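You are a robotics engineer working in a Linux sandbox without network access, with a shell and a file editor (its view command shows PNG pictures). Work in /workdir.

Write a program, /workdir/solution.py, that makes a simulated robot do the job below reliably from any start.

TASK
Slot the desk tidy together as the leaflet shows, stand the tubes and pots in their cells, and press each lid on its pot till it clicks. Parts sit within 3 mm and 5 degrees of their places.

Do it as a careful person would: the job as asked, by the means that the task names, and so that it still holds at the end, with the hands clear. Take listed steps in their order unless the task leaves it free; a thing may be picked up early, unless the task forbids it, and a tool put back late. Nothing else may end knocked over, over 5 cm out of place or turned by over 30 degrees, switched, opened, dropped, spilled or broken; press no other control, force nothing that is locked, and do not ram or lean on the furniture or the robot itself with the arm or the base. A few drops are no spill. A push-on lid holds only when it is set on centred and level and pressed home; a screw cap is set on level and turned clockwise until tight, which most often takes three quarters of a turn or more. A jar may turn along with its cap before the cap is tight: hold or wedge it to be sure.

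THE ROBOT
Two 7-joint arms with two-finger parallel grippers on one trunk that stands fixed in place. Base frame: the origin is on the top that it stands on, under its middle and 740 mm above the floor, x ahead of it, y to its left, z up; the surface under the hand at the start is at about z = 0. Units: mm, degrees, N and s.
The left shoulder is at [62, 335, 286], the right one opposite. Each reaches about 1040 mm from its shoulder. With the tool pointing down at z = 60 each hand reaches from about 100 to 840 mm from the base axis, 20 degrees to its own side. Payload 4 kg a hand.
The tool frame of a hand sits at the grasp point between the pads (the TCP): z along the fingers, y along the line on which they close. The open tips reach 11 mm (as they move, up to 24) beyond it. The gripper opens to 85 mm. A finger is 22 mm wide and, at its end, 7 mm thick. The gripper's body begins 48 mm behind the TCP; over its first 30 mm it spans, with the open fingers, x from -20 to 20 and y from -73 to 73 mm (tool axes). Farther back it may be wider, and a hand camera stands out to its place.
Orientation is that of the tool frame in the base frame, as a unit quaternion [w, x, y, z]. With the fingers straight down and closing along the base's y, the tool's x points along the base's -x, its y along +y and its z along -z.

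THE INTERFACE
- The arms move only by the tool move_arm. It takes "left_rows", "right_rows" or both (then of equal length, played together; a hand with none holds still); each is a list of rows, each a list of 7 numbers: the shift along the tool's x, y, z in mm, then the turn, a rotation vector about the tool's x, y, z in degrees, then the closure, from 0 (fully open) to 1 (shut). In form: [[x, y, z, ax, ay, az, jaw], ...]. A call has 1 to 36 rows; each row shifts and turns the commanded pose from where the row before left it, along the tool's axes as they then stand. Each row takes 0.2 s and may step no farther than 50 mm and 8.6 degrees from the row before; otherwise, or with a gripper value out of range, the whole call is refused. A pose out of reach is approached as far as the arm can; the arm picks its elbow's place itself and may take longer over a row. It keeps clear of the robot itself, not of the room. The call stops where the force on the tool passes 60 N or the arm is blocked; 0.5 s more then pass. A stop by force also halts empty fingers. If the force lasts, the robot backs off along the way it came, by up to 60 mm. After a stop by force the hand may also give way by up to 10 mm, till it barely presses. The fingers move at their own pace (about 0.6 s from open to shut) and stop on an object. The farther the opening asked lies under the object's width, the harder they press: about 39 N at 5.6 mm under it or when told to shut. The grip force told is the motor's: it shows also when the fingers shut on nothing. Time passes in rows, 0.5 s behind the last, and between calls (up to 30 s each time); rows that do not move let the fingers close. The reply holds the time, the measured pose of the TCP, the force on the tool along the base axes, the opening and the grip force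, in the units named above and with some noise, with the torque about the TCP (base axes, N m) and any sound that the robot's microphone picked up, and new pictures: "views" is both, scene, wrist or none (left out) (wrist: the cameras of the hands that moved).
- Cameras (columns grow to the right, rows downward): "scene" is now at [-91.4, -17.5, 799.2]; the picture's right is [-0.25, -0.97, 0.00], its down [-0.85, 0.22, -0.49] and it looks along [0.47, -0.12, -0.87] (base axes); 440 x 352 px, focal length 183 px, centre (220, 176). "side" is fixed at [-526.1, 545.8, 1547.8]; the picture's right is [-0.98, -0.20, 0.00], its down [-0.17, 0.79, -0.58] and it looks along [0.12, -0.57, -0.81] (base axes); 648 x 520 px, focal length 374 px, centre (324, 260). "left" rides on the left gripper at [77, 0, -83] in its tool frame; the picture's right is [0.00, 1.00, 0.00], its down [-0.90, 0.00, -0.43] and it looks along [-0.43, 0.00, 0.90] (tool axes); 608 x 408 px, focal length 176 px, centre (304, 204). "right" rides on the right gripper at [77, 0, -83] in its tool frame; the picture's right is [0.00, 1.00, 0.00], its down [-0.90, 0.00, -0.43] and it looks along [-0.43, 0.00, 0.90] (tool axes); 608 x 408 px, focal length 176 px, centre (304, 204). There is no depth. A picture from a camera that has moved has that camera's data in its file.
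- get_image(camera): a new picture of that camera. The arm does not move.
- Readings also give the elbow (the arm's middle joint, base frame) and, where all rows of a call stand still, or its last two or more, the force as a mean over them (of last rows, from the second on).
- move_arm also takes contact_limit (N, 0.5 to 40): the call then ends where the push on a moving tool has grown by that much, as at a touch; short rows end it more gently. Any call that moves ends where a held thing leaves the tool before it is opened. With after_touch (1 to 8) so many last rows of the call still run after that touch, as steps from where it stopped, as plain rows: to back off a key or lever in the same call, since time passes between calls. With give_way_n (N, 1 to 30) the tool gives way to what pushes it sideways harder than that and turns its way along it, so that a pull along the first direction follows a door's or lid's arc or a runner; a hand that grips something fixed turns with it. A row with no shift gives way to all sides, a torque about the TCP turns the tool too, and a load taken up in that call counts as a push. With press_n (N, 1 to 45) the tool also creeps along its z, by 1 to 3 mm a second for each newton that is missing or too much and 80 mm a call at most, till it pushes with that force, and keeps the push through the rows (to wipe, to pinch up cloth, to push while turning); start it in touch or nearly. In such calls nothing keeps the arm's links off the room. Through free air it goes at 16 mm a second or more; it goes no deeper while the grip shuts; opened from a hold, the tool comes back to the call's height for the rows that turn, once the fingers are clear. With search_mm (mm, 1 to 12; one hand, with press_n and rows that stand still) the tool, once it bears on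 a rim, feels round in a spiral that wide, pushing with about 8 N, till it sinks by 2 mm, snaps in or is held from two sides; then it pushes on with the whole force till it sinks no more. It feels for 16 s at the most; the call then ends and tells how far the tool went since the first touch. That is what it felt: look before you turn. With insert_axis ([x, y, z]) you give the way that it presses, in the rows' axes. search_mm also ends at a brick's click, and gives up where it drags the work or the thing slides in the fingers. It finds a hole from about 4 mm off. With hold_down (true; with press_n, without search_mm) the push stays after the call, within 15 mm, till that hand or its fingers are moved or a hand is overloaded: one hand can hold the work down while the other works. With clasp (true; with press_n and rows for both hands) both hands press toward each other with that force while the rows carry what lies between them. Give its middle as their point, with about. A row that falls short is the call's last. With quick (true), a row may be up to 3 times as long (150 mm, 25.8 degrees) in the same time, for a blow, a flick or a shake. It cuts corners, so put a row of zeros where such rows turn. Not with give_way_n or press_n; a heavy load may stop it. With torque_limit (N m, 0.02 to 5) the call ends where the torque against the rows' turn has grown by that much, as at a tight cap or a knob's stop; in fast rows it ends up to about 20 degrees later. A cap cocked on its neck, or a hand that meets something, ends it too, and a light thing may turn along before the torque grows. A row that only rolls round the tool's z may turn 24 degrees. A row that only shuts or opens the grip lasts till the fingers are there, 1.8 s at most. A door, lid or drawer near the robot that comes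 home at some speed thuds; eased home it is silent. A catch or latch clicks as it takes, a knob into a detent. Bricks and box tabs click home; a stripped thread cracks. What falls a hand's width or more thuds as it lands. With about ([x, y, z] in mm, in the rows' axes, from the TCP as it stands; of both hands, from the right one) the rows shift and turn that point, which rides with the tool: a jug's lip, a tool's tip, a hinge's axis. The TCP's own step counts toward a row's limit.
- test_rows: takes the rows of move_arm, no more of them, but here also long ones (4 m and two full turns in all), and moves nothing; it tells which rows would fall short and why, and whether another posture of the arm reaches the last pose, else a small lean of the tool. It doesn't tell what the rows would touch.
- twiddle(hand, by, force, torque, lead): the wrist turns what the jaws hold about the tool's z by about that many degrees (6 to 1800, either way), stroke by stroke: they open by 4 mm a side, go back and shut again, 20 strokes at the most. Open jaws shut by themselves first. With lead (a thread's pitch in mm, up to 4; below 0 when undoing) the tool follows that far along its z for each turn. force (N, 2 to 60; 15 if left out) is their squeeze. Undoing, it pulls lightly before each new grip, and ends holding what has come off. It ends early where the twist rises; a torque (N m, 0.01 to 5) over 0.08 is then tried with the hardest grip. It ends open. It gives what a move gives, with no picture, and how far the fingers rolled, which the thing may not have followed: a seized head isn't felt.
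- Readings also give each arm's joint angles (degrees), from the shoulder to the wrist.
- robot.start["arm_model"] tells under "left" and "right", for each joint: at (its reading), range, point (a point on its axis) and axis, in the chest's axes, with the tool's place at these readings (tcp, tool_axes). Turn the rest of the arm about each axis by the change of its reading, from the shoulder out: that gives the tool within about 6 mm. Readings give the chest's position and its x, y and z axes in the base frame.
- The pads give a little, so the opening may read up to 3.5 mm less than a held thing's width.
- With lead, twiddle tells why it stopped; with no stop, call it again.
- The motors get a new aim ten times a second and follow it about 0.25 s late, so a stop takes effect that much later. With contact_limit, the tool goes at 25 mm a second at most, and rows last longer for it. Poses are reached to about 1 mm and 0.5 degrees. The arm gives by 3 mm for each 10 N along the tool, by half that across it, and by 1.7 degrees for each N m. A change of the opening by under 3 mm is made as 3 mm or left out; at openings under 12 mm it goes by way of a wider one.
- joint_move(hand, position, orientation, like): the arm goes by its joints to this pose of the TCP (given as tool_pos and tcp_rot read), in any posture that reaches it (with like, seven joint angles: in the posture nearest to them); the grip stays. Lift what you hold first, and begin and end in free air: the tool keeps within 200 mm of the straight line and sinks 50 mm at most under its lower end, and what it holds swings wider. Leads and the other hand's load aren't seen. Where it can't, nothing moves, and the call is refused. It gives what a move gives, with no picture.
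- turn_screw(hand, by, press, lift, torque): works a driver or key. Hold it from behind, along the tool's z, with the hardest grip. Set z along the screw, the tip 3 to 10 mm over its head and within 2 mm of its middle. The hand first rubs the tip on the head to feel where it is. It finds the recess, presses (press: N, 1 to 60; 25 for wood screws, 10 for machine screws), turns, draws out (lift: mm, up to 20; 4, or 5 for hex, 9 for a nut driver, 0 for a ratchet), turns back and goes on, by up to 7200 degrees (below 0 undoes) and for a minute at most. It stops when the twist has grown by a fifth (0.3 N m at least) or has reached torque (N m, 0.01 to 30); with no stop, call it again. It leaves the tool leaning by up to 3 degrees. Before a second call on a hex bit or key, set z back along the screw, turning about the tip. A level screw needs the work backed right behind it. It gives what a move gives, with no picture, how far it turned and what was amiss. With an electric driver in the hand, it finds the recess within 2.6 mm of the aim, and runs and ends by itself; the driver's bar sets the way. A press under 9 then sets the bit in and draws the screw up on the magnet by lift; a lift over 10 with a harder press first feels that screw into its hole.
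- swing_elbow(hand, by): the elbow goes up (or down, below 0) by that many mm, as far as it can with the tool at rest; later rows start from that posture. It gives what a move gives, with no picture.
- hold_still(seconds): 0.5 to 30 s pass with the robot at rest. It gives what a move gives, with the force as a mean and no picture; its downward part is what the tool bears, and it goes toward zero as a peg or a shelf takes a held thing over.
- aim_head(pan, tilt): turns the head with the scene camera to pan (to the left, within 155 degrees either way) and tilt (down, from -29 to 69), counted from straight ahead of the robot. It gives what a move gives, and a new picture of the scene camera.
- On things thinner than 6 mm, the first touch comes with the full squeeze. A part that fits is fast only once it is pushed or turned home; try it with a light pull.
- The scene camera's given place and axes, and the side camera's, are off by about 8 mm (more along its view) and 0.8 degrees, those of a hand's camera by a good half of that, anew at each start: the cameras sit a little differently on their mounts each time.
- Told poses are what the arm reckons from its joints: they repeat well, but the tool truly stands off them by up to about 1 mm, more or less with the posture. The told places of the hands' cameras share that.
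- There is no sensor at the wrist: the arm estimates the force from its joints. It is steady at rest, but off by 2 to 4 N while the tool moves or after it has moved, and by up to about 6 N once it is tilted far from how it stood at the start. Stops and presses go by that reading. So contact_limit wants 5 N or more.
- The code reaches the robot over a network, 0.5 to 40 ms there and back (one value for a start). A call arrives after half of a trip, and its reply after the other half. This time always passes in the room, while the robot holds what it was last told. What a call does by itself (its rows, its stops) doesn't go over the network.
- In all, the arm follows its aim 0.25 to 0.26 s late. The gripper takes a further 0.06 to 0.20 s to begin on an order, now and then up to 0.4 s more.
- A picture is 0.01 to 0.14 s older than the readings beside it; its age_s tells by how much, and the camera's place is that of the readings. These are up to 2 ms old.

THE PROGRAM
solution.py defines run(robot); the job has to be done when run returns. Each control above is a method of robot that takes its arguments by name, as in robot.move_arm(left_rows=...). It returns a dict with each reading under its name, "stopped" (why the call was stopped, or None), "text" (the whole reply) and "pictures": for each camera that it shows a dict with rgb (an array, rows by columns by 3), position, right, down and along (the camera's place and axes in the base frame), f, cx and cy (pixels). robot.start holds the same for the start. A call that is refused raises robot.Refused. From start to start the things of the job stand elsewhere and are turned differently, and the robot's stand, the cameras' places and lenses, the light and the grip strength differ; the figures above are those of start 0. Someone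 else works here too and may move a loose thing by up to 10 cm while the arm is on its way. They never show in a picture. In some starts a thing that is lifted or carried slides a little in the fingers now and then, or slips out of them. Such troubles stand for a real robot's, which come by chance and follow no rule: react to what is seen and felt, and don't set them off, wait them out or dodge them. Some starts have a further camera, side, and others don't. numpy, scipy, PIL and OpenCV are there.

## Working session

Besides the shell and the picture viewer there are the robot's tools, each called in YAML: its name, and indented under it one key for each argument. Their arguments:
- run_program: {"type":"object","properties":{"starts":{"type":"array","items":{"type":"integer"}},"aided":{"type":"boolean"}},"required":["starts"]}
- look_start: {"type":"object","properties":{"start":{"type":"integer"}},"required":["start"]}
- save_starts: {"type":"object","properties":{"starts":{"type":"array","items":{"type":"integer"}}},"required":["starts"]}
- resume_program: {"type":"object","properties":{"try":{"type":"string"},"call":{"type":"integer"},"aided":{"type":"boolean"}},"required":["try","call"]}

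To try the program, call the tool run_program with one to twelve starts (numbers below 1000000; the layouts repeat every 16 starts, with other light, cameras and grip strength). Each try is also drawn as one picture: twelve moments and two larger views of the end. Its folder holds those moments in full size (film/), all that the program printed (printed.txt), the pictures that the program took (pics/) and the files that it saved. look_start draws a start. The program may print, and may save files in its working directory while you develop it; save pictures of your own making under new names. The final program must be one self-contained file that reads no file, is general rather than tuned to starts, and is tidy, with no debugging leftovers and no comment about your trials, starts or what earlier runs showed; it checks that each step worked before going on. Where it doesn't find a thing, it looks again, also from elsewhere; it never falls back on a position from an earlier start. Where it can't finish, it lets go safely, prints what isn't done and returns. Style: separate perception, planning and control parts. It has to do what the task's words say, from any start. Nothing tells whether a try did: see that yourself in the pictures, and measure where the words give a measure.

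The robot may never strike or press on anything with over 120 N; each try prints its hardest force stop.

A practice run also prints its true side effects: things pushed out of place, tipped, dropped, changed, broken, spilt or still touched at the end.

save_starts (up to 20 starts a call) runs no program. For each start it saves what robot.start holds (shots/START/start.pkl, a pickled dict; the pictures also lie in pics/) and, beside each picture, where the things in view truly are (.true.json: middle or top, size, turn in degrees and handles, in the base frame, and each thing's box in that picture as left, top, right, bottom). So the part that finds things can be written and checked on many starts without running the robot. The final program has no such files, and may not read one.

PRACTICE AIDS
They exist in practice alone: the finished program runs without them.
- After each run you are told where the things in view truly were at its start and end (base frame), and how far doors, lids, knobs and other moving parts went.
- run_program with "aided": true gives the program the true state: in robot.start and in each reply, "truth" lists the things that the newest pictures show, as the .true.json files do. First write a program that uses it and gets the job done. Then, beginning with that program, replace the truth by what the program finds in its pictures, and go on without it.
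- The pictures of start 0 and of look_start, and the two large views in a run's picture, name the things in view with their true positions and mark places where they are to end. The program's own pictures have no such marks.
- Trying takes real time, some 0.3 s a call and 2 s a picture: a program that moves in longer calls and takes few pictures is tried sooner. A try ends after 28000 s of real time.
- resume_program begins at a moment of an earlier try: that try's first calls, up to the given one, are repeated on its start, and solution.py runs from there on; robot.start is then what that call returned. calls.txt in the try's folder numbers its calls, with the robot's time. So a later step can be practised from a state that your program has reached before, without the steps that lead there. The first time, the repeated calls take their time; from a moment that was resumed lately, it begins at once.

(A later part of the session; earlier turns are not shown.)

run_program:
  starts: [173,181,182,183,184,185,186,187,188,189,190,191]
  aided: false

```text
start 173: the program ran to its end; ended at 923 s after 690 calls; force stops 0; side effects: none; picture: runs/039_start173/film.png
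truly, at the start (base frame, mm): grooved base middle [283.0, 15.0, 8.0], turned -90.0 degrees; sloping panel middle [355.0, 263.0, 43.0], turned -90.0 degrees; sloping panel middle [355.0, 229.0, 43.0], turned -90.0 degrees; sloping panel middle [355.0, 195.0, 43.0], turned -90.0 degrees; sloping panel middle [355.0, 161.0, 43.0], turned -90.0 degrees; low slotted panel middle [436.0, 0.0, 23.0], turned -90.0 degrees; medium slotted panel middle [470.0, 0.0, 30.0], turned -90.0 degrees; tall slotted panel middle [504.0, 0.0, 37.0], turned -90.0 degrees; blue pen tube middle [471.0, -197.0, 56.0], turned -111.0 degrees; teal pen tube middle [244.0, -133.0, 50.0], turned -137.0 degrees; purple pen tube middle [375.0, -231.0, 44.0], turned 90.0 degrees; red little pot middle [527.0, -282.0, 31.0], turned 36.0 degrees; orange little pot middle [147.0, 87.0, 31.0], turned 47.0 degrees; yellow little pot middle [107.0, -113.0, 31.0], turned -146.0 degrees; red pot lid middle [165.0, 176.0, 13.0], turned -65.0 degrees; orange pot lid middle [490.0, 222.0, 13.0], turned 177.0 degrees
truly, at the end (base frame, mm): grooved base middle [292.0, 12.0, 8.0], turned -89.0 degrees; sloping panel middle [291.0, 96.0, 44.0], turned -89.0 degrees; sloping panel middle [291.0, 41.0, 44.0], turned -89.0 degrees; sloping panel middle [292.0, -16.0, 44.0], turned -89.0 degrees; sloping panel middle [293.0, -72.0, 44.0], turned -89.0 degrees; low slotted panel middle [236.0, 11.0, 32.0], turned -89.0 degrees; medium slotted panel middle [292.0, 12.0, 39.0], turned -89.0 degrees; tall slotted panel middle [348.0, 13.0, 46.0], turned -89.0 degrees; blue pen tube middle [319.0, 69.0, 71.0], turned -69.0 degrees; teal pen tube middle [322.0, 12.0, 65.0], turned -115.0 degrees; purple pen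 tube middle [320.0, -45.0, 59.0], turned 91.0 degrees; red little pot middle [262.0, 68.0, 46.0], turned 85.0 degrees; orange little pot middle [264.0, 11.0, 46.0], turned 87.0 degrees; yellow little pot middle [265.0, -44.0, 46.0], turned -124.0 degrees; red pot lid middle [262.0, 68.0, 84.0], turned -74.0 degrees; orange pot lid middle [264.0, 11.0, 84.0], turned 137.0 degrees

start 181: the program ran to its end; ended at 1049 s after 721 calls; force stops 0; side effects: none; picture: runs/039_start181/film.png
truly, at the start (base frame, mm): grooved base middle [294.0, -76.0, 8.0], turned -80.0 degrees; sloping panel middle [355.0, 213.0, 43.0], turned -90.0 degrees; sloping panel middle [355.0, 179.0, 43.0], turned -90.0 degrees; sloping panel middle [355.0, 145.0, 43.0], turned -90.0 degrees; sloping panel middle [355.0, 111.0, 43.0], turned -90.0 degrees; low slotted panel middle [436.0, -50.0, 23.0], turned -90.0 degrees; medium slotted panel middle [470.0, -50.0, 30.0], turned -90.0 degrees; tall slotted panel middle [504.0, -50.0, 37.0], turned -90.0 degrees; blue pen tube middle [541.0, -334.0, 56.0], turned -15.0 degrees; teal pen tube middle [359.0, -345.0, 50.0], turned -7.0 degrees; purple pen tube middle [72.0, -109.0, 44.0], turned -91.0 degrees; red little pot middle [458.0, -256.0, 31.0], turned 55.0 degrees; orange little pot middle [143.0, -115.0, 31.0], turned -1.0 degrees; yellow little pot middle [201.0, -262.0, 31.0], turned 2.0 degrees; red pot lid middle [172.0, 111.0, 13.0], turned 89.0 degrees; orange pot lid middle [573.0, 229.0, 13.0], turned -156.0 degrees
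truly, at the end (base frame, mm): grooved base middle [300.0, -75.0, 8.0], turned -80.0 degrees; sloping panel middle [286.0, 8.0, 44.0], turned -80.0 degrees; sloping panel middle [296.0, -47.0, 44.0], turned -80.0 degrees; sloping panel middle [305.0, -102.0, 44.0], turned -80.0 degrees; sloping panel middle [315.0, -157.0, 44.0], turned -80.0 degrees; low slotted panel middle [245.0, -85.0, 32.0], turned -80.0 degrees; medium slotted panel middle [301.0, -75.0, 39.0], turned -80.0 degrees; tall slotted panel middle [356.0, -65.0, 46.0], turned -80.0 degrees; blue pen tube middle [318.0, -14.0, 71.0], turned 35.0 degrees; teal pen tube middle [327.0, -70.0, 65.0], turned 36.0 degrees; purple pen tube middle [338.0, -124.0, 59.0], turned -50.0 degrees; red little pot middle [263.0, -23.0, 46.0], turned 176.0 degrees; orange little pot middle [272.0, -79.0, 46.0], turned 9.0 degrees; yellow little pot middle [282.0, -135.0, 46.0], turned -23.0 degrees; red pot lid middle [263.0, -23.0, 84.0], turned 88.0 degrees; orange pot lid middle [272.0, -79.0, 84.0], turned 142.0 degrees

start 182: the program ran to its end; ended at 1112 s after 790 calls; force stops 0; side effects: none; picture: runs/039_start182/film.png
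truly, at the start (base frame, mm): grooved base middle [231.0, -17.0, 8.0], turned 109.0 degrees; sloping panel middle [355.0, 263.0, 43.0], turned -90.0 degrees; sloping panel middle [355.0, 229.0, 43.0], turned -90.0 degrees; sloping panel middle [355.0, 195.0, 43.0], turned -90.0 degrees; sloping panel middle [355.0, 161.0, 43.0], turned -90.0 degrees; low slotted panel middle [436.0, 0.0, 23.0], turned -90.0 degrees; medium slotted panel middle [470.0, 0.0, 30.0], turned -90.0 degrees; tall slotted panel middle [504.0, 0.0, 37.0], turned -90.0 degrees; blue pen tube middle [472.0, -148.0, 56.0], turned 179.0 degrees; teal pen tube middle [443.0, -288.0, 50.0], turned 177.0 degrees; purple pen tube middle [351.0, -197.0, 44.0], turned 154.0 degrees; red little pot middle [242.0, -184.0, 31.0], turned -29.0 degrees; orange little pot middle [455.0, -227.0, 31.0], turned 91.0 degrees; yellow little pot middle [352.0, -272.0, 31.0], turned -130.0 degrees; red pot lid middle [32.0, 148.0, 13.0], turned 63.0 degrees; orange pot lid middle [482.0, 302.0, 13.0], turned -156.0 degrees
truly, at the end (base frame, mm): grooved base middle [229.0, -18.0, 8.0], turned 109.0 degrees; sloping panel middle [257.0, -97.0, 44.0], turned 109.0 degrees; sloping panel middle [238.0, -44.0, 44.0], turned 109.0 degrees; sloping panel middle [220.0, 9.0, 44.0], turned 109.0 degrees; sloping panel middle [202.0, 62.0, 44.0], turned 109.0 degrees; low slotted panel middle [282.0, 1.0, 32.0], turned 109.0 degrees; medium slotted panel middle [229.0, -17.0, 39.0], turned 109.0 degrees; tall slotted panel middle [176.0, -36.0, 46.0], turned 109.0 degrees; blue pen tube middle [221.0, -80.0, 71.0], turned -152.0 degrees; teal pen tube middle [203.0, -27.0, 65.0], turned -124.0 degrees; purple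 pen tube middle [184.0, 24.0, 59.0], turned -128.0 degrees; red little pot middle [274.0, -62.0, 46.0], turned -80.0 degrees; orange little pot middle [255.0, -8.0, 46.0], turned 130.0 degrees; yellow little pot middle [237.0, 44.0, 46.0], turned -81.0 degrees; red pot lid middle [274.0, -62.0, 84.0], turned 23.0 degrees; orange pot lid middle [255.0, -8.0, 84.0], turned 143.0 degrees

start 183: the program ran to its end; ended at 901 s after 619 calls; force stops 0; side effects: none; picture: runs/039_start183/film.png
truly, at the start (base frame, mm): grooved base middle [329.0, 15.0, 8.0], turned -93.0 degrees; sloping panel middle [355.0, 263.0, 43.0], turned -90.0 degrees; sloping panel middle [355.0, 229.0, 43.0], turned -90.0 degrees; sloping panel middle [355.0, 195.0, 43.0], turned -90.0 degrees; sloping panel middle [355.0, 161.0, 43.0], turned -90.0 degrees; low slotted panel middle [436.0, 0.0, 23.0], turned -90.0 degrees; medium slotted panel middle [470.0, 0.0, 30.0], turned -90.0 degrees; tall slotted panel middle [504.0, 0.0, 37.0], turned -90.0 degrees; blue pen tube middle [536.0, -222.0, 56.0], turned -73.0 degrees; teal pen tube middle [487.0, -310.0, 50.0], turned 115.0 degrees; purple pen tube middle [89.0, -126.0, 44.0], turned -121.0 degrees; red little pot middle [280.0, -210.0, 31.0], turned 108.0 degrees; orange little pot middle [114.0, -45.0, 31.0], turned -32.0 degrees; yellow little pot middle [430.0, -146.0, 31.0], turned 52.0 degrees; red pot lid middle [181.0, 31.0, 13.0], turned 123.0 degrees; orange pot lid middle [149.0, 143.0, 13.0], turned 175.0 degrees
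truly, at the end (base frame, mm): grooved base middle [324.0, 14.0, 8.0], turned -94.0 degrees; sloping panel middle [329.0, 98.0, 44.0], turned -94.0 degrees; sloping panel middle [326.0, 42.0, 44.0], turned -94.0 degrees; sloping panel middle [322.0, -13.0, 44.0], turned -94.0 degrees; sloping panel middle [318.0, -70.0, 44.0], turned -94.0 degrees; low slotted panel middle [268.0, 18.0, 32.0], turned -94.0 degrees; medium slotted panel middle [324.0, 14.0, 39.0], turned -94.0 degrees; tall slotted panel middle [380.0, 10.0, 46.0], turned -94.0 degrees; blue pen tube middle [356.0, 68.0, 71.0], turned -37.0 degrees; teal pen tube middle [352.0, 13.0, 65.0], turned 161.0 degrees; purple pen tube middle [347.0, -43.0, 59.0], turned -5.0 degrees; red little pot middle [299.0, 73.0, 46.0], turned -126.0 degrees; orange little pot middle [296.0, 16.0, 46.0], turned -115.0 degrees; yellow little pot middle [292.0, -39.0, 46.0], turned 79.0 degrees; red pot lid middle [299.0, 73.0, 84.0], turned 109.0 degrees; orange pot lid middle [296.0, 16.0, 84.0], turned 151.0 degrees

start 184: the program ran to its end; ended at 938 s after 642 calls; force stops 0; side effects: none; picture: runs/039_start184/film.png
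truly, at the start (base frame, mm): grooved base middle [202.0, 18.0, 8.0], turned 117.0 degrees; sloping panel middle [355.0, 263.0, 43.0], turned -90.0 degrees; sloping panel middle [355.0, 229.0, 43.0], turned -90.0 degrees; sloping panel middle [355.0, 195.0, 43.0], turned -90.0 degrees; sloping panel middle [355.0, 161.0, 43.0], turned -90.0 degrees; low slotted panel middle [436.0, 0.0, 23.0], turned -90.0 degrees; medium slotted panel middle [470.0, 0.0, 30.0], turned -90.0 degrees; tall slotted panel middle [504.0, 0.0, 37.0], turned -90.0 degrees; blue pen tube middle [513.0, -268.0, 56.0], turned -125.0 degrees; teal pen tube middle [496.0, -161.0, 50.0], turned 161.0 degrees; purple pen tube middle [376.0, -147.0, 44.0], turned -110.0 degrees; red little pot middle [375.0, 86.0, 31.0], turned -72.0 degrees; orange little pot middle [296.0, -193.0, 31.0], turned -15.0 degrees; yellow little pot middle [336.0, -293.0, 31.0], turned 27.0 degrees; red pot lid middle [175.0, 219.0, 13.0], turned -20.0 degrees; orange pot lid middle [420.0, 308.0, 13.0], turned -66.0 degrees
truly, at the end (base frame, mm): grooved base middle [199.0, 16.0, 8.0], turned 117.0 degrees; sloping panel middle [239.0, -58.0, 44.0], turned 117.0 degrees; sloping panel middle [213.0, -9.0, 44.0], turned 117.0 degrees; sloping panel middle [187.0, 41.0, 44.0], turned 117.0 degrees; sloping panel middle [162.0, 91.0, 44.0], turned 117.0 degrees; low slotted panel middle [250.0, 42.0, 32.0], turned 117.0 degrees; medium slotted panel middle [201.0, 16.0, 39.0], turned 117.0 degrees; tall slotted panel middle [151.0, -10.0, 46.0], turned 117.0 degrees; blue pen tube middle [201.0, -46.0, 71.0], turned -37.0 degrees; teal pen tube middle [174.0, 4.0, 65.0], turned -152.0 degrees; purple pen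 tube middle [148.0, 54.0, 59.0], turned -74.0 degrees; red little pot middle [250.0, -21.0, 46.0], turned -74.0 degrees; orange little pot middle [225.0, 29.0, 46.0], turned 61.0 degrees; yellow little pot middle [199.0, 79.0, 46.0], turned 93.0 degrees; red pot lid middle [250.0, -21.0, 84.0], turned -42.0 degrees; orange pot lid middle [225.0, 29.0, 84.0], turned -129.0 degrees

start 185: the program ran to its end; ended at 844 s after 613 calls; force stops 0; side effects: none; picture: runs/039_start185/film.png
truly, at the start (base frame, mm): grooved base middle [327.0, -75.0, 8.0], turned -94.0 degrees; sloping panel middle [355.0, 163.0, 43.0], turned -90.0 degrees; sloping panel middle [355.0, 129.0, 43.0], turned -90.0 degrees; sloping panel middle [355.0, 95.0, 43.0], turned -90.0 degrees; sloping panel middle [355.0, 61.0, 43.0], turned -90.0 degrees; low slotted panel middle [436.0, -100.0, 23.0], turned -90.0 degrees; medium slotted panel middle [470.0, -100.0, 30.0], turned -90.0 degrees; tall slotted panel middle [504.0, -100.0, 37.0], turned -90.0 degrees; blue pen tube middle [486.0, -276.0, 56.0], turned -76.0 degrees; teal pen tube middle [270.0, -322.0, 50.0], turned 73.0 degrees; purple pen tube middle [361.0, -226.0, 44.0], turned -154.0 degrees; red little pot middle [198.0, -233.0, 31.0], turned -57.0 degrees; orange little pot middle [161.0, -131.0, 31.0], turned -34.0 degrees; yellow little pot middle [402.0, -354.0, 31.0], turned 113.0 degrees; red pot lid middle [115.0, -1.0, 13.0], turned 41.0 degrees; orange pot lid middle [476.0, 77.0, 13.0], turned 81.0 degrees
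truly, at the end (base frame, mm): grooved base middle [322.0, -75.0, 8.0], turned -93.0 degrees; sloping panel middle [326.0, 9.0, 44.0], turned -93.0 degrees; sloping panel middle [323.0, -47.0, 44.0], turned -93.0 degrees; sloping panel middle [319.0, -103.0, 44.0], turned -93.0 degrees; sloping panel middle [316.0, -159.0, 44.0], turned -93.0 degrees; low slotted panel middle [265.0, -72.0, 32.0], turned -93.0 degrees; medium slotted panel middle [321.0, -75.0, 39.0], turned -93.0 degrees; tall slotted panel middle [377.0, -78.0, 46.0], turned -93.0 degrees; blue pen tube middle [353.0, -20.0, 71.0], turned -18.0 degrees; teal pen tube middle [349.0, -76.0, 65.0], turned 135.0 degrees; purple pen tube middle [347.0, -132.0, 59.0], turned -37.0 degrees; red little pot middle [296.0, -17.0, 46.0], turned -38.0 degrees; orange little pot middle [294.0, -73.0, 46.0], turned 3.0 degrees; yellow little pot middle [290.0, -130.0, 46.0], turned 148.0 degrees; red pot lid middle [296.0, -17.0, 84.0], turned 19.0 degrees; orange pot lid middle [294.0, -73.0, 84.0], turned 89.0 degrees

start 186: the program ran to its end; ended at 956 s after 661 calls; force stops 0; side effects: none; picture: runs/039_start186/film.png
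truly, at the start (base frame, mm): grooved base middle [333.0, 15.0, 8.0], turned -88.0 degrees; sloping panel middle [355.0, 263.0, 43.0], turned -90.0 degrees; sloping panel middle [355.0, 229.0, 43.0], turned -90.0 degrees; sloping panel middle [355.0, 195.0, 43.0], turned -90.0 degrees; sloping panel middle [355.0, 161.0, 43.0], turned -90.0 degrees; low slotted panel middle [436.0, 0.0, 23.0], turned -90.0 degrees; medium slotted panel middle [470.0, 0.0, 30.0], turned -90.0 degrees; tall slotted panel middle [504.0, 0.0, 37.0], turned -90.0 degrees; blue pen tube middle [333.0, -306.0, 56.0], turned -151.0 degrees; teal pen tube middle [411.0, -260.0, 50.0], turned 49.0 degrees; purple pen tube middle [100.0, 87.0, 44.0], turned -77.0 degrees; red little pot middle [166.0, -59.0, 31.0], turned -156.0 degrees; orange little pot middle [288.0, -179.0, 31.0], turned -42.0 degrees; yellow little pot middle [98.0, -147.0, 31.0], turned 44.0 degrees; red pot lid middle [200.0, 109.0, 13.0], turned 15.0 degrees; orange pot lid middle [383.0, -166.0, 13.0], turned -162.0 degrees
truly, at the end (base frame, mm): grooved base middle [330.0, 15.0, 8.0], turned -88.0 degrees; sloping panel middle [327.0, 99.0, 44.0], turned -88.0 degrees; sloping panel middle [329.0, 43.0, 44.0], turned -88.0 degrees; sloping panel middle [331.0, -13.0, 44.0], turned -88.0 degrees; sloping panel middle [334.0, -69.0, 44.0], turned -88.0 degrees; low slotted panel middle [275.0, 12.0, 32.0], turned -88.0 degrees; medium slotted panel middle [330.0, 15.0, 39.0], turned -88.0 degrees; tall slotted panel middle [386.0, 17.0, 46.0], turned -87.0 degrees; blue pen tube middle [356.0, 73.0, 71.0], turned -101.0 degrees; teal pen tube middle [358.0, 17.0, 65.0], turned 91.0 degrees; purple pen tube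 middle [360.0, -39.0, 59.0], turned -84.0 degrees; red little pot middle [299.0, 70.0, 46.0], turned -149.0 degrees; orange little pot middle [301.0, 13.0, 46.0], turned -30.0 degrees; yellow little pot middle [304.0, -42.0, 46.0], turned 66.0 degrees; red pot lid middle [299.0, 70.0, 84.0], turned 28.0 degrees; orange pot lid middle [301.0, 13.0, 84.0], turned -160.0 degrees

start 187: the program ran to its end; ended at 821 s after 586 calls; force stops 0; side effects: none; picture: runs/039_start187/film.png
truly, at the start (base frame, mm): grooved base middle [310.0, -54.0, 8.0], turned -86.0 degrees; sloping panel middle [355.0, 213.0, 43.0], turned -90.0 degrees; sloping panel middle [355.0, 179.0, 43.0], turned -90.0 degrees; sloping panel middle [355.0, 145.0, 43.0], turned -90.0 degrees; sloping panel middle [355.0, 111.0, 43.0], turned -90.0 degrees; low slotted panel middle [436.0, -50.0, 23.0], turned -90.0 degrees; medium slotted panel middle [470.0, -50.0, 30.0], turned -90.0 degrees; tall slotted panel middle [504.0, -50.0, 37.0], turned -90.0 degrees; blue pen tube middle [574.0, -342.0, 56.0], turned -114.0 degrees; teal pen tube middle [470.0, -226.0, 50.0], turned -97.0 degrees; purple pen tube middle [375.0, -238.0, 44.0], turned -7.0 degrees; red little pot middle [168.0, -248.0, 31.0], turned 24.0 degrees; orange little pot middle [164.0, -167.0, 31.0], turned 118.0 degrees; yellow little pot middle [495.0, -314.0, 31.0], turned -78.0 degrees; red pot lid middle [124.0, 59.0, 13.0], turned -70.0 degrees; orange pot lid middle [478.0, 91.0, 13.0], turned -90.0 degrees
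truly, at the end (base frame, mm): grooved base middle [317.0, -55.0, 8.0], turned -86.0 degrees; sloping panel middle [311.0, 29.0, 44.0], turned -86.0 degrees; sloping panel middle [315.0, -27.0, 44.0], turned -86.0 degrees; sloping panel middle [319.0, -83.0, 44.0], turned -86.0 degrees; sloping panel middle [323.0, -139.0, 44.0], turned -86.0 degrees; low slotted panel middle [262.0, -59.0, 32.0], turned -86.0 degrees; medium slotted panel middle [317.0, -55.0, 39.0], turned -86.0 degrees; tall slotted panel middle [373.0, -51.0, 46.0], turned -86.0 degrees; blue pen tube middle [342.0, 4.0, 71.0], turned -50.0 degrees; teal pen tube middle [346.0, -53.0, 65.0], turned -63.0 degrees; purple pen tube middle [348.0, -108.0, 59.0], turned -4.0 degrees; red little pot middle [285.0, -1.0, 46.0], turned 157.0 degrees; orange little pot middle [289.0, -57.0, 46.0], turned 143.0 degrees; yellow little pot middle [294.0, -113.0, 46.0], turned -44.0 degrees; red pot lid middle [285.0, -1.0, 84.0], turned -96.0 degrees; orange pot lid middle [289.0, -57.0, 84.0], turned -86.0 degrees

start 188: the program ran to its end; ended at 834 s after 573 calls; force stops 0; side effects: none; picture: runs/039_start188/film.png
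truly, at the start (base frame, mm): grooved base middle [313.0, -84.0, 8.0], turned -89.0 degrees; sloping panel middle [355.0, 163.0, 43.0], turned -90.0 degrees; sloping panel middle [355.0, 129.0, 43.0], turned -90.0 degrees; sloping panel middle [355.0, 95.0, 43.0], turned -90.0 degrees; sloping panel middle [355.0, 61.0, 43.0], turned -90.0 degrees; low slotted panel middle [436.0, -100.0, 23.0], turned -90.0 degrees; medium slotted panel middle [470.0, -100.0, 30.0], turned -90.0 degrees; tall slotted panel middle [504.0, -100.0, 37.0], turned -90.0 degrees; blue pen tube middle [525.0, -405.0, 56.0], turned -66.0 degrees; teal pen tube middle [425.0, -320.0, 50.0], turned -115.0 degrees; purple pen tube middle [375.0, -231.0, 44.0], turned 68.0 degrees; red little pot middle [154.0, -196.0, 31.0], turned 124.0 degrees; orange little pot middle [243.0, -246.0, 31.0], turned 39.0 degrees; yellow little pot middle [180.0, -395.0, 31.0], turned -66.0 degrees; red pot lid middle [107.0, -86.0, 13.0], turned -58.0 degrees; orange pot lid middle [611.0, 173.0, 13.0], turned 156.0 degrees
truly, at the end (base frame, mm): grooved base middle [309.0, -84.0, 8.0], turned -89.0 degrees; sloping panel middle [307.0, -1.0, 44.0], turned -89.0 degrees; sloping panel middle [308.0, -57.0, 44.0], turned -89.0 degrees; sloping panel middle [309.0, -113.0, 44.0], turned -89.0 degrees; sloping panel middle [311.0, -169.0, 44.0], turned -89.0 degrees; low slotted panel middle [252.0, -86.0, 32.0], turned -89.0 degrees; medium slotted panel middle [309.0, -85.0, 39.0], turned -89.0 degrees; tall slotted panel middle [365.0, -84.0, 46.0], turned -89.0 degrees; blue pen tube middle [336.0, -29.0, 71.0], turned -5.0 degrees; teal pen tube middle [338.0, -84.0, 65.0], turned -84.0 degrees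; purple pen tube middle [340.0, -140.0, 59.0], turned 179.0 degrees; red little pot middle [279.0, -29.0, 46.0], turned 125.0 degrees; orange little pot middle [281.0, -85.0, 46.0], turned 53.0 degrees; yellow little pot middle [282.0, -141.0, 46.0], turned -3.0 degrees; red pot lid middle [279.0, -29.0, 84.0], turned -97.0 degrees; orange pot lid middle [281.0, -85.0, 84.0], turned 107.0 degrees

start 189: the program ran to its end; ended at 893 s after 607 calls; force stops 0; side effects: none; picture: runs/039_start189/film.png
truly, at the start (base frame, mm): grooved base middle [283.0, 14.0, 8.0], turned -90.0 degrees; sloping panel middle [355.0, 263.0, 43.0], turned -90.0 degrees; sloping panel middle [355.0, 229.0, 43.0], turned -90.0 degrees; sloping panel middle [355.0, 195.0, 43.0], turned -90.0 degrees; sloping panel middle [355.0, 161.0, 43.0], turned -90.0 degrees; low slotted panel middle [436.0, 0.0, 23.0], turned -90.0 degrees; medium slotted panel middle [470.0, 0.0, 30.0], turned -90.0 degrees; tall slotted panel middle [504.0, 0.0, 37.0], turned -90.0 degrees; blue pen tube middle [470.0, -197.0, 56.0], turned -111.0 degrees; teal pen tube middle [244.0, -133.0, 50.0], turned -137.0 degrees; purple pen tube middle [375.0, -231.0, 44.0], turned 90.0 degrees; red little pot middle [527.0, -282.0, 31.0], turned 36.0 degrees; orange little pot middle [147.0, 87.0, 31.0], turned 47.0 degrees; yellow little pot middle [107.0, -113.0, 31.0], turned -146.0 degrees; red pot lid middle [166.0, 176.0, 13.0], turned -65.0 degrees; orange pot lid middle [490.0, 222.0, 13.0], turned 177.0 degrees
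truly, at the end (base frame, mm): grooved base middle [291.0, 14.0, 8.0], turned -90.0 degrees; sloping panel middle [290.0, 98.0, 44.0], turned -90.0 degrees; sloping panel middle [290.0, 41.0, 44.0], turned -90.0 degrees; sloping panel middle [290.0, -14.0, 44.0], turned -90.0 degrees; sloping panel middle [290.0, -70.0, 44.0], turned -90.0 degrees; low slotted panel middle [234.0, 13.0, 32.0], turned -90.0 degrees; medium slotted panel middle [290.0, 13.0, 39.0], turned -90.0 degrees; tall slotted panel middle [346.0, 13.0, 46.0], turned -90.0 degrees; blue pen tube middle [318.0, 71.0, 71.0], turned -69.0 degrees; teal pen tube middle [318.0, 13.0, 65.0], turned -117.0 degrees; purple pen tube middle [318.0, -42.0, 59.0], turned 90.0 degrees; red little pot middle [263.0, 70.0, 46.0], turned 85.0 degrees; orange little pot middle [262.0, 14.0, 46.0], turned 87.0 degrees; yellow little pot middle [262.0, -43.0, 46.0], turned 55.0 degrees; red pot lid middle [263.0, 70.0, 84.0], turned -75.0 degrees; orange pot lid middle [262.0, 14.0, 84.0], turned 137.0 degrees

start 190: the program ran to its end; ended at 889 s after 643 calls; force stops 0; side effects: none; picture: runs/039_start190/film.png
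truly, at the start (base frame, mm): grooved base middle [309.0, -80.0, 8.0], turned -87.0 degrees; sloping panel middle [355.0, 163.0, 43.0], turned -90.0 degrees; sloping panel middle [355.0, 129.0, 43.0], turned -90.0 degrees; sloping panel middle [355.0, 95.0, 43.0], turned -90.0 degrees; sloping panel middle [355.0, 61.0, 43.0], turned -90.0 degrees; low slotted panel middle [436.0, -100.0, 23.0], turned -90.0 degrees; medium slotted panel middle [470.0, -100.0, 30.0], turned -90.0 degrees; tall slotted panel middle [504.0, -100.0, 37.0], turned -90.0 degrees; blue pen tube middle [305.0, -238.0, 56.0], turned -35.0 degrees; teal pen tube middle [450.0, -419.0, 50.0], turned -161.0 degrees; purple pen tube middle [449.0, -302.0, 44.0], turned -118.0 degrees; red little pot middle [259.0, -322.0, 31.0], turned -110.0 degrees; orange little pot middle [146.0, -148.0, 31.0], turned 96.0 degrees; yellow little pot middle [358.0, -367.0, 31.0], turned 124.0 degrees; red pot lid middle [167.0, 74.0, 13.0], turned 160.0 degrees; orange pot lid middle [483.0, 56.0, 13.0], turned 19.0 degrees
truly, at the end (base frame, mm): grooved base middle [311.0, -83.0, 8.0], turned -88.0 degrees; sloping panel middle [308.0, 1.0, 44.0], turned -88.0 degrees; sloping panel middle [310.0, -55.0, 44.0], turned -88.0 degrees; sloping panel middle [312.0, -111.0, 44.0], turned -88.0 degrees; sloping panel middle [314.0, -167.0, 44.0], turned -88.0 degrees; low slotted panel middle [255.0, -86.0, 32.0], turned -88.0 degrees; medium slotted panel middle [311.0, -83.0, 39.0], turned -88.0 degrees; tall slotted panel middle [367.0, -81.0, 46.0], turned -88.0 degrees; blue pen tube middle [337.0, -26.0, 71.0], turned -13.0 degrees; teal pen tube middle [339.0, -81.0, 65.0], turned -109.0 degrees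; purple pen tube middle [343.0, -137.0, 59.0], turned 14.0 degrees; red little pot middle [280.0, -28.0, 46.0], turned 72.0 degrees; orange little pot middle [283.0, -84.0, 46.0], turned 108.0 degrees; yellow little pot middle [286.0, -140.0, 46.0], turned 166.0 degrees; red pot lid middle [280.0, -28.0, 84.0], turned 132.0 degrees; orange pot lid middle [283.0, -84.0, 84.0], turned 20.0 degrees

start 191: the program ran to its end; ended at 983 s after 676 calls; force stops 0; side effects: none; picture: runs/039_start191/film.png
truly, at the start (base frame, mm): grooved base middle [299.0, -38.0, 8.0], turned -88.0 degrees; sloping panel middle [355.0, 213.0, 43.0], turned -90.0 degrees; sloping panel middle [355.0, 179.0, 43.0], turned -90.0 degrees; sloping panel middle [355.0, 145.0, 43.0], turned -90.0 degrees; sloping panel middle [355.0, 111.0, 43.0], turned -90.0 degrees; low slotted panel middle [436.0, -50.0, 23.0], turned -90.0 degrees; medium slotted panel middle [470.0, -50.0, 30.0], turned -90.0 degrees; tall slotted panel middle [504.0, -50.0, 37.0], turned -90.0 degrees; blue pen tube middle [433.0, -235.0, 56.0], turned -96.0 degrees; teal pen tube middle [439.0, -364.0, 50.0], turned -179.0 degrees; purple pen tube middle [163.0, -24.0, 44.0], turned -173.0 degrees; red little pot middle [236.0, -233.0, 31.0], turned -99.0 degrees; orange little pot middle [308.0, -199.0, 31.0], turned -32.0 degrees; yellow little pot middle [574.0, -318.0, 31.0], turned -42.0 degrees; red pot lid middle [146.0, 187.0, 13.0], turned 56.0 degrees; orange pot lid middle [481.0, 92.0, 13.0], turned -6.0 degrees
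truly, at the end (base frame, mm): grooved base middle [298.0, -39.0, 8.0], turned -88.0 degrees; sloping panel middle [295.0, 44.0, 44.0], turned -88.0 degrees; sloping panel middle [296.0, -12.0, 44.0], turned -88.0 degrees; sloping panel middle [298.0, -68.0, 44.0], turned -88.0 degrees; sloping panel middle [300.0, -124.0, 44.0], turned -88.0 degrees; low slotted panel middle [241.0, -42.0, 32.0], turned -88.0 degrees; medium slotted panel middle [297.0, -40.0, 39.0], turned -88.0 degrees; tall slotted panel middle [353.0, -38.0, 46.0], turned -88.0 degrees; blue pen tube middle [325.0, 18.0, 71.0], turned -55.0 degrees; teal pen tube middle [325.0, -39.0, 65.0], turned -128.0 degrees; purple pen tube middle [328.0, -94.0, 59.0], turned -112.0 degrees; red little pot middle [267.0, 16.0, 46.0], turned -99.0 degrees; orange little pot middle [269.0, -39.0, 46.0], turned -38.0 degrees; yellow little pot middle [271.0, -96.0, 46.0], turned -81.0 degrees; red pot lid middle [267.0, 16.0, 84.0], turned 29.0 degrees; orange pot lid middle [269.0, -39.0, 84.0], turned 10.0 degrees
```

```bash
cd /workdir; cmp solution.py runs/039_start191/solution.py && echo same; cat runs/039_*/printed.txt | wc -c; cat > /tmp/off039.py <<'EOF'
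import numpy as np, glob, json
from PIL import Image, ImageDraw
D={
173:[(292,12,-89),(291,96),(291,41),(292,-16),(293,-72),(236,11),(292,12),(348,13),(319,69),(322,12),(320,-45),(262,68),(264,11),(265,-44)],
181:[(300,-75,-80),(286,8),(296,-47),(305,-102),(315,-157),(245,-85),(301,-75),(356,-65),(318,-14),(327,-70),(338,-124),(263,-23),(272,-79),(282,-135)],
182:[(229,-18,109),(257,-97),(238,-44),(220,9),(202,62),(282,1),(229,-17),(176,-36),(221,-80),(203,-27),(184,24),(274,-62),(255,-8),(237,44)],
183:[(324,14,-94),(329,98),(326,42),(322,-13),(318,-70),(268,18),(324,14),(380,10),(356,68),(352,13),(347,-43),(299,73),(296,16),(292,-39)],
184:[(199,16,117),(239,-58),(213,-9),(187,41),(162,91),(250,42),(201,16),(151,-10),(201,-46),(174,4),(148,54),(250,-21),(225,29),(199,79)],
185:[(322,-75,-93),(326,9),(323,-47),(319,-103),(316,-159),(265,-72),(321,-75),(377,-78),(353,-20),(349,-76),(347,-132),(296,-17),(294,-73),(290,-130)],
186:[(330,15,-88),(327,99),(329,43),(331,-13),(334,-69),(275,12),(330,15),(386,17),(356,73),(358,17),(360,-39),(299,70),(301,13),(304,-42)],
187:[(317,-55,-86),(311,29),(315,-27),(319,-83),(323,-139),(262,-59),(317,-55),(373,-51),(342,4),(346,-53),(348,-108),(285,-1),(289,-57),(294,-113)],
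188:[(309,-84,-89),(307,-1),(308,-57),(309,-113),(311,-169),(252,-86),(309,-85),(365,-84),(336,-29),(338,-84),(340,-140),(279,-29),(281,-85),(282,-141)],
189:[(291,14,-90),(290,98),(290,41),(290,-14),(290,-70),(234,13),(290,13),(346,13),(318,71),(318,13),(318,-42),(263,70),(262,14),(262,-43)],
190:[(311,-83,-88),(308,1),(310,-55),(312,-111),(314,-167),(255,-86),(311,-83),(367,-81),(337,-26),(339,-81),(343,-137),(280,-28),(283,-84),(286,-140)],
191:[(298,-39,-88),(295,44),(296,-12),(298,-68),(300,-124),(241,-42),(297,-40),(353,-38),(325,18),(325,-39),(328,-94),(267,16),(269,-39),(271,-96)],
}
T=np.array([(-84,0),(-28,0),(28,0),(84,0),(0,-56),(0,0),(0,56),(-56,28),(0,28),(56,28),(-56,-28),(0,-28),(56,-28)],float)
tiles=[]
for s,d in D.items():
    x,y,a=d[0]; P=np.array(d[1:],float)-[x,y]
    r=np.radians(a); R=np.array([[np.cos(r),np.sin(r)],[-np.sin(r),np.cos(r)]])
    e=np.linalg.norm(P@R.T-T,axis=1)
    fs=sorted(glob.glob(f'runs/039_start{s}/pics/*.json'), key=lambda f:int(f.split('/')[-1].split('_')[0]))
    J=[json.load(open(f)) for f in fs]
    ring=[abs(j['position'][2]-284)<2.2 for j in J]
    groups=[];cur=[]
    for i,(f,j) in enumerate(zip(fs,J)):
        if ring[i] and i>20: cur.append(i)
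        else:
            if len(cur)>=3: groups.append(cur)
            cur=[]
    print(s,'max',e.max().round(1),np.round(e,1),'searches:',[[fs[k].split('/')[-1].split('_')[0] for k in (g[0]-2,g[0]-1,g[0],g[-1])] for g in groups])
    j=J[-1]; im=Image.open(fs[-1][:-5]+'.png').convert('RGB')
    p=np.array([*d[-1],70.])-np.array(j['position']); z=p@np.array(j['along'])
    c=j['cx']+j['f']*(p@np.array(j['right']))/z; rr=j['cy']+j['f']*(p@np.array(j['down']))/z
    t=im.crop((int(c-130),int(rr-110),int(c+130),int(rr+110))).resize((390,330),Image.LANCZOS)
    ImageDraw.Draw(t).text((4,4),f'{s}',fill=(255,255,0)); tiles.append(t)
M=Image.new('RGB',(390*4,330*3))
for i,t in enumerate(tiles): M.paste(t,((i%4)*390,(i//4)*330))
M.save('pics/ends039.png')
EOF
python3 /tmp/off039.py
```

```text
same
0
173 max 2.1 [0.5 1.1 0.5 0.5 0.  0.  0.  0.5 2.1 1.8 1.1 0.5 0.5] searches: []
181 max 1.7 [0.6 1.  0.6 0.8 0.3 1.  0.9 1.  0.6 1.5 1.7 1.  0.2] searches: [['569', '572', '578', '592'], ['604', '620', '624', '718']]
182 max 1.9 [0.8 0.5 0.5 0.7 0.8 1.  0.2 0.3 0.5 1.9 0.3 1.  0.3] searches: []
183 max 1.5 [0.9 0.1 0.9 0.2 0.2 0.  0.2 0.2 1.  1.3 1.5 0.1 0.9] searches: [['074', '076', '085', '096'], ['555', '566', '569', '581']]
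184 max 2.0 [2.  1.3 0.7 1.1 1.2 2.  2.  1.6 0.7 1.  0.7 1.1 0.6] searches: []
185 max 1.6 [0.4 0.5 1.5 1.6 1.1 1.  0.9 0.6 1.1 0.4 1.1 0.5 1.2] searches: []
186 max 1.4 [0.1 0.  0.  1.1 1.4 0.  0.1 1.1 1.  1.  1.1 1.4 0.1] searches: [['074', '076', '085', '099'], ['292', '294', '298', '311'], ['331', '337', '340', '355']]
187 max 1.5 [0.2 0.1 0.1 0.2 0.9 0.  0.2 1.5 1.1 1.2 0.2 0.1 1. ] searches: []
188 max 2.1 [1.1 1.1 1.1 1.1 1.4 1.  1.  1.5 1.1 2.1 1.1 0.5 0.5] searches: []
189 max 1.4 [1.  1.4 1.  1.  1.4 1.4 1.4 1.4 1.4 1.  0.  1.  1.4] searches: [['490', '493', '498', '521']]
190 max 2.3 [0.1 0.  0.  0.1 1.  0.  0.1 0.1 1.  2.3 1.1 0.  1. ] searches: []
191 max 1.5 [1.  1.4 1.4 1.4 1.5 1.4 1.4 1.  1.4 0.1 1.1 1.4 1. ] searches: [['119', '122', '126', '140'], ['623', '628', '634', '642']]
```

View /workdir/pics/ends039.png

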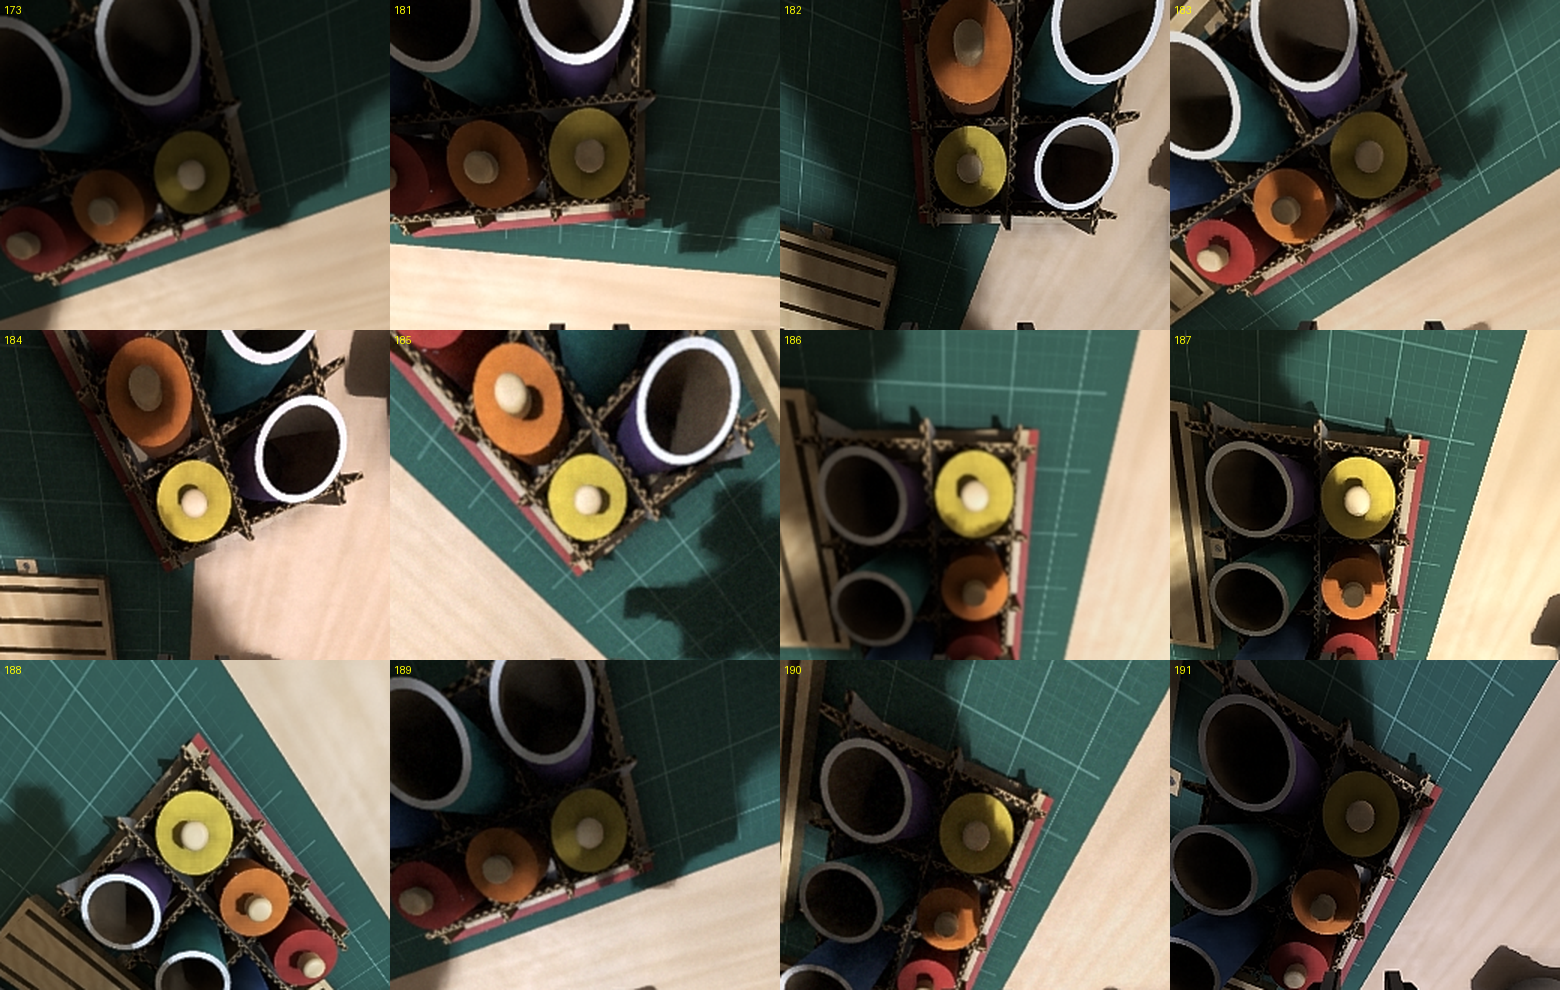

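```bash
cd /workdir; cat dev/e.py | head -40; python3 - <<'EOF'
import glob, json
for run in ('037','039'):
    fs=sorted(glob.glob(f'runs/{run}_start173/pics/*.json'), key=lambda f:int(f.split('/')[-1].split('_')[0]))
    L=[f"{f.split('/')[-1][:-5].replace('_left','L').replace('_right','R')} {','.join(str(int(v)) for v in json.load(open(f))['position'])}" for f in fs]
    print(run, ' | '.join(L[:26]) if run=='037' else ' | '.join(L[-26:]))
EOF
python3 /tmp/mm.py runs/039_start181 572 578 592 604 620 624 718; cp pics/m.png pics/ma.png
python3 /tmp/mm.py runs/039_start183 076 085 096 566 569 581; cp pics/m.png pics/mb.png
python3 /tmp/mm.py runs/039_start186 076 085 099 294 298 311 337 340 355; cp pics/m.png pics/mc.png
python3 /tmp/mm.py runs/039_start189 493 498 521; cp pics/m.png pics/md.png
python3 /tmp/mm.py runs/039_start191 122 126 140 628 634 642; cp pics/m.png pics/me.png
python3 - <<'EOF'
from PIL import Image
def stack(names,out):
    ims=[Image.open(f'/workdir/pics/{n}.png') for n in names]
    M=Image.new('RGB',(max(i.width for i in ims),sum(i.height for i in ims)))
    y=0
    for i in ims: M.paste(i,(0,y)); y+=i.height
    M.resize((int(M.width*.75),int(M.height*.75)),Image.LANCZOS).save(f'/workdir/pics/{out}.png')
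stack(['ma','mb'],'s1'); stack(['mc','md','me'],'s2')
EOF
```

```text
from dv import *
import json
def pv(run,n,opening=21.):
    f=glob.glob(rundir(run)+f'/pics/{n:03d}_*.png')[0]
    j=json.load(open(f[:-4]+'.json')); ax=np.array([j['right'],j['down'],j['along']]).T
    tool=Pose(j['position'],Rotation.from_matrix(ax).as_matrix())@CAMERA_MOUNT.inverse()
    v=View(dict(rgb=cv2.imread(f)[...,::-1],f=j['f'],cx=304,cy=204),tool,opening,CAMERA_MOUNT); v.n=n
    return v
if __name__=='__main__':
    R=(35,151)
    cal=[pv(R,n,85.) for n in (41,44,46,49,51,56)]
    mount,fit=calibrate(cal,level(329,15,0,-93)); print(fit.share(),fit.pose.pos,fit.pose.yaw)
    sc=Scene(level(336,13,0,-93),{RACKS[0]:level(355,212,0,-90),RACKS[1]:level(470,0,0,0)},{}, {p:p.home for p in PARTS})
    ims=[]
    for n in (723,745,764,781):
        v=pv(R,n); v.remount(mount)
        f=follow_tidy([v],sc); print('tidy',f.share(),f.pose.pos,f.pose.yaw)
        sc.base=fit_tidy([v],sc,f.pose,(),(2,2),grid_only=True).pose
        for lid in LIDS[2:]:
            fit=fit_round([v],lid,sc.base@lid.home,sc.solids(but=[lid]),(6,3,2))
            print(n,lid.name,fit.share(),fit.share(KNOB),fit.count(),(sc.base.inverse()@fit.pose).pos, colour_share(lid,[v],fit.pose), measure_play([v],sc).pos)
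            m=fit.matches[0]
            ims.append(pic(v,6,(270,75,345,150),gain=1.5,pts=[(fit.pose.apply(m.edges.points),(255,0,0)),(m.pixels,(0,255,255))]))
    save(np.hstack(ims),'m') if 0 else cv2.imwrite('/workdir/pics/m.png',np.hstack(ims)[...,::-1])
037 000L 359,323,397 | 000_scene -101,12,790 | 000_side -383,758,1467 | 000R 361,-136,347 | 006R 476,-270,462 | 008R 219,-93,462 | 011R 215,-14,248 | 014R 278,80,249 | 016R 249,67,262 | 019R 404,8,250 | 021R 242,-38,264 | 026R 366,-26,285 | 036L 250,-17,461 | 038L 476,149,461 | 041L 282,88,248 | 044L 348,-3,248 | 046L 235,-95,249 | 049L 347,27,260 | 051L 250,71,262 | 056L 218,-46,284 | 061L 331,154,249 | 064L 412,189,248 | 066L 377,269,249 | 071L 508,47,248 | 074L 518,-40,248 | 076L 430,-49,249
039 559R 261,67,249 | 577R 262,67,249 | 599R 261,66,249 | 607L 538,161,249 | 613L 539,162,118 | 617L 265,-63,280 | 619L 264,-62,204 | 629L 262,9,247 | 652L 263,11,248 | 656L 577,276,249 | 663L 579,276,119 | 667L 278,-120,281 | 669L 278,-119,205 | 684L 263,-45,247 | 686L 320,-44,253 | 688L 318,11,266 | 690L 319,11,266 | 710L 319,11,266 | 712L 319,11,265 | 714L 318,67,278 | 716L 262,66,248 | 718L 263,11,248 | 720L 263,11,248 | 738L 263,11,249 | 740L 263,11,249 | 742L 264,-45,247
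```

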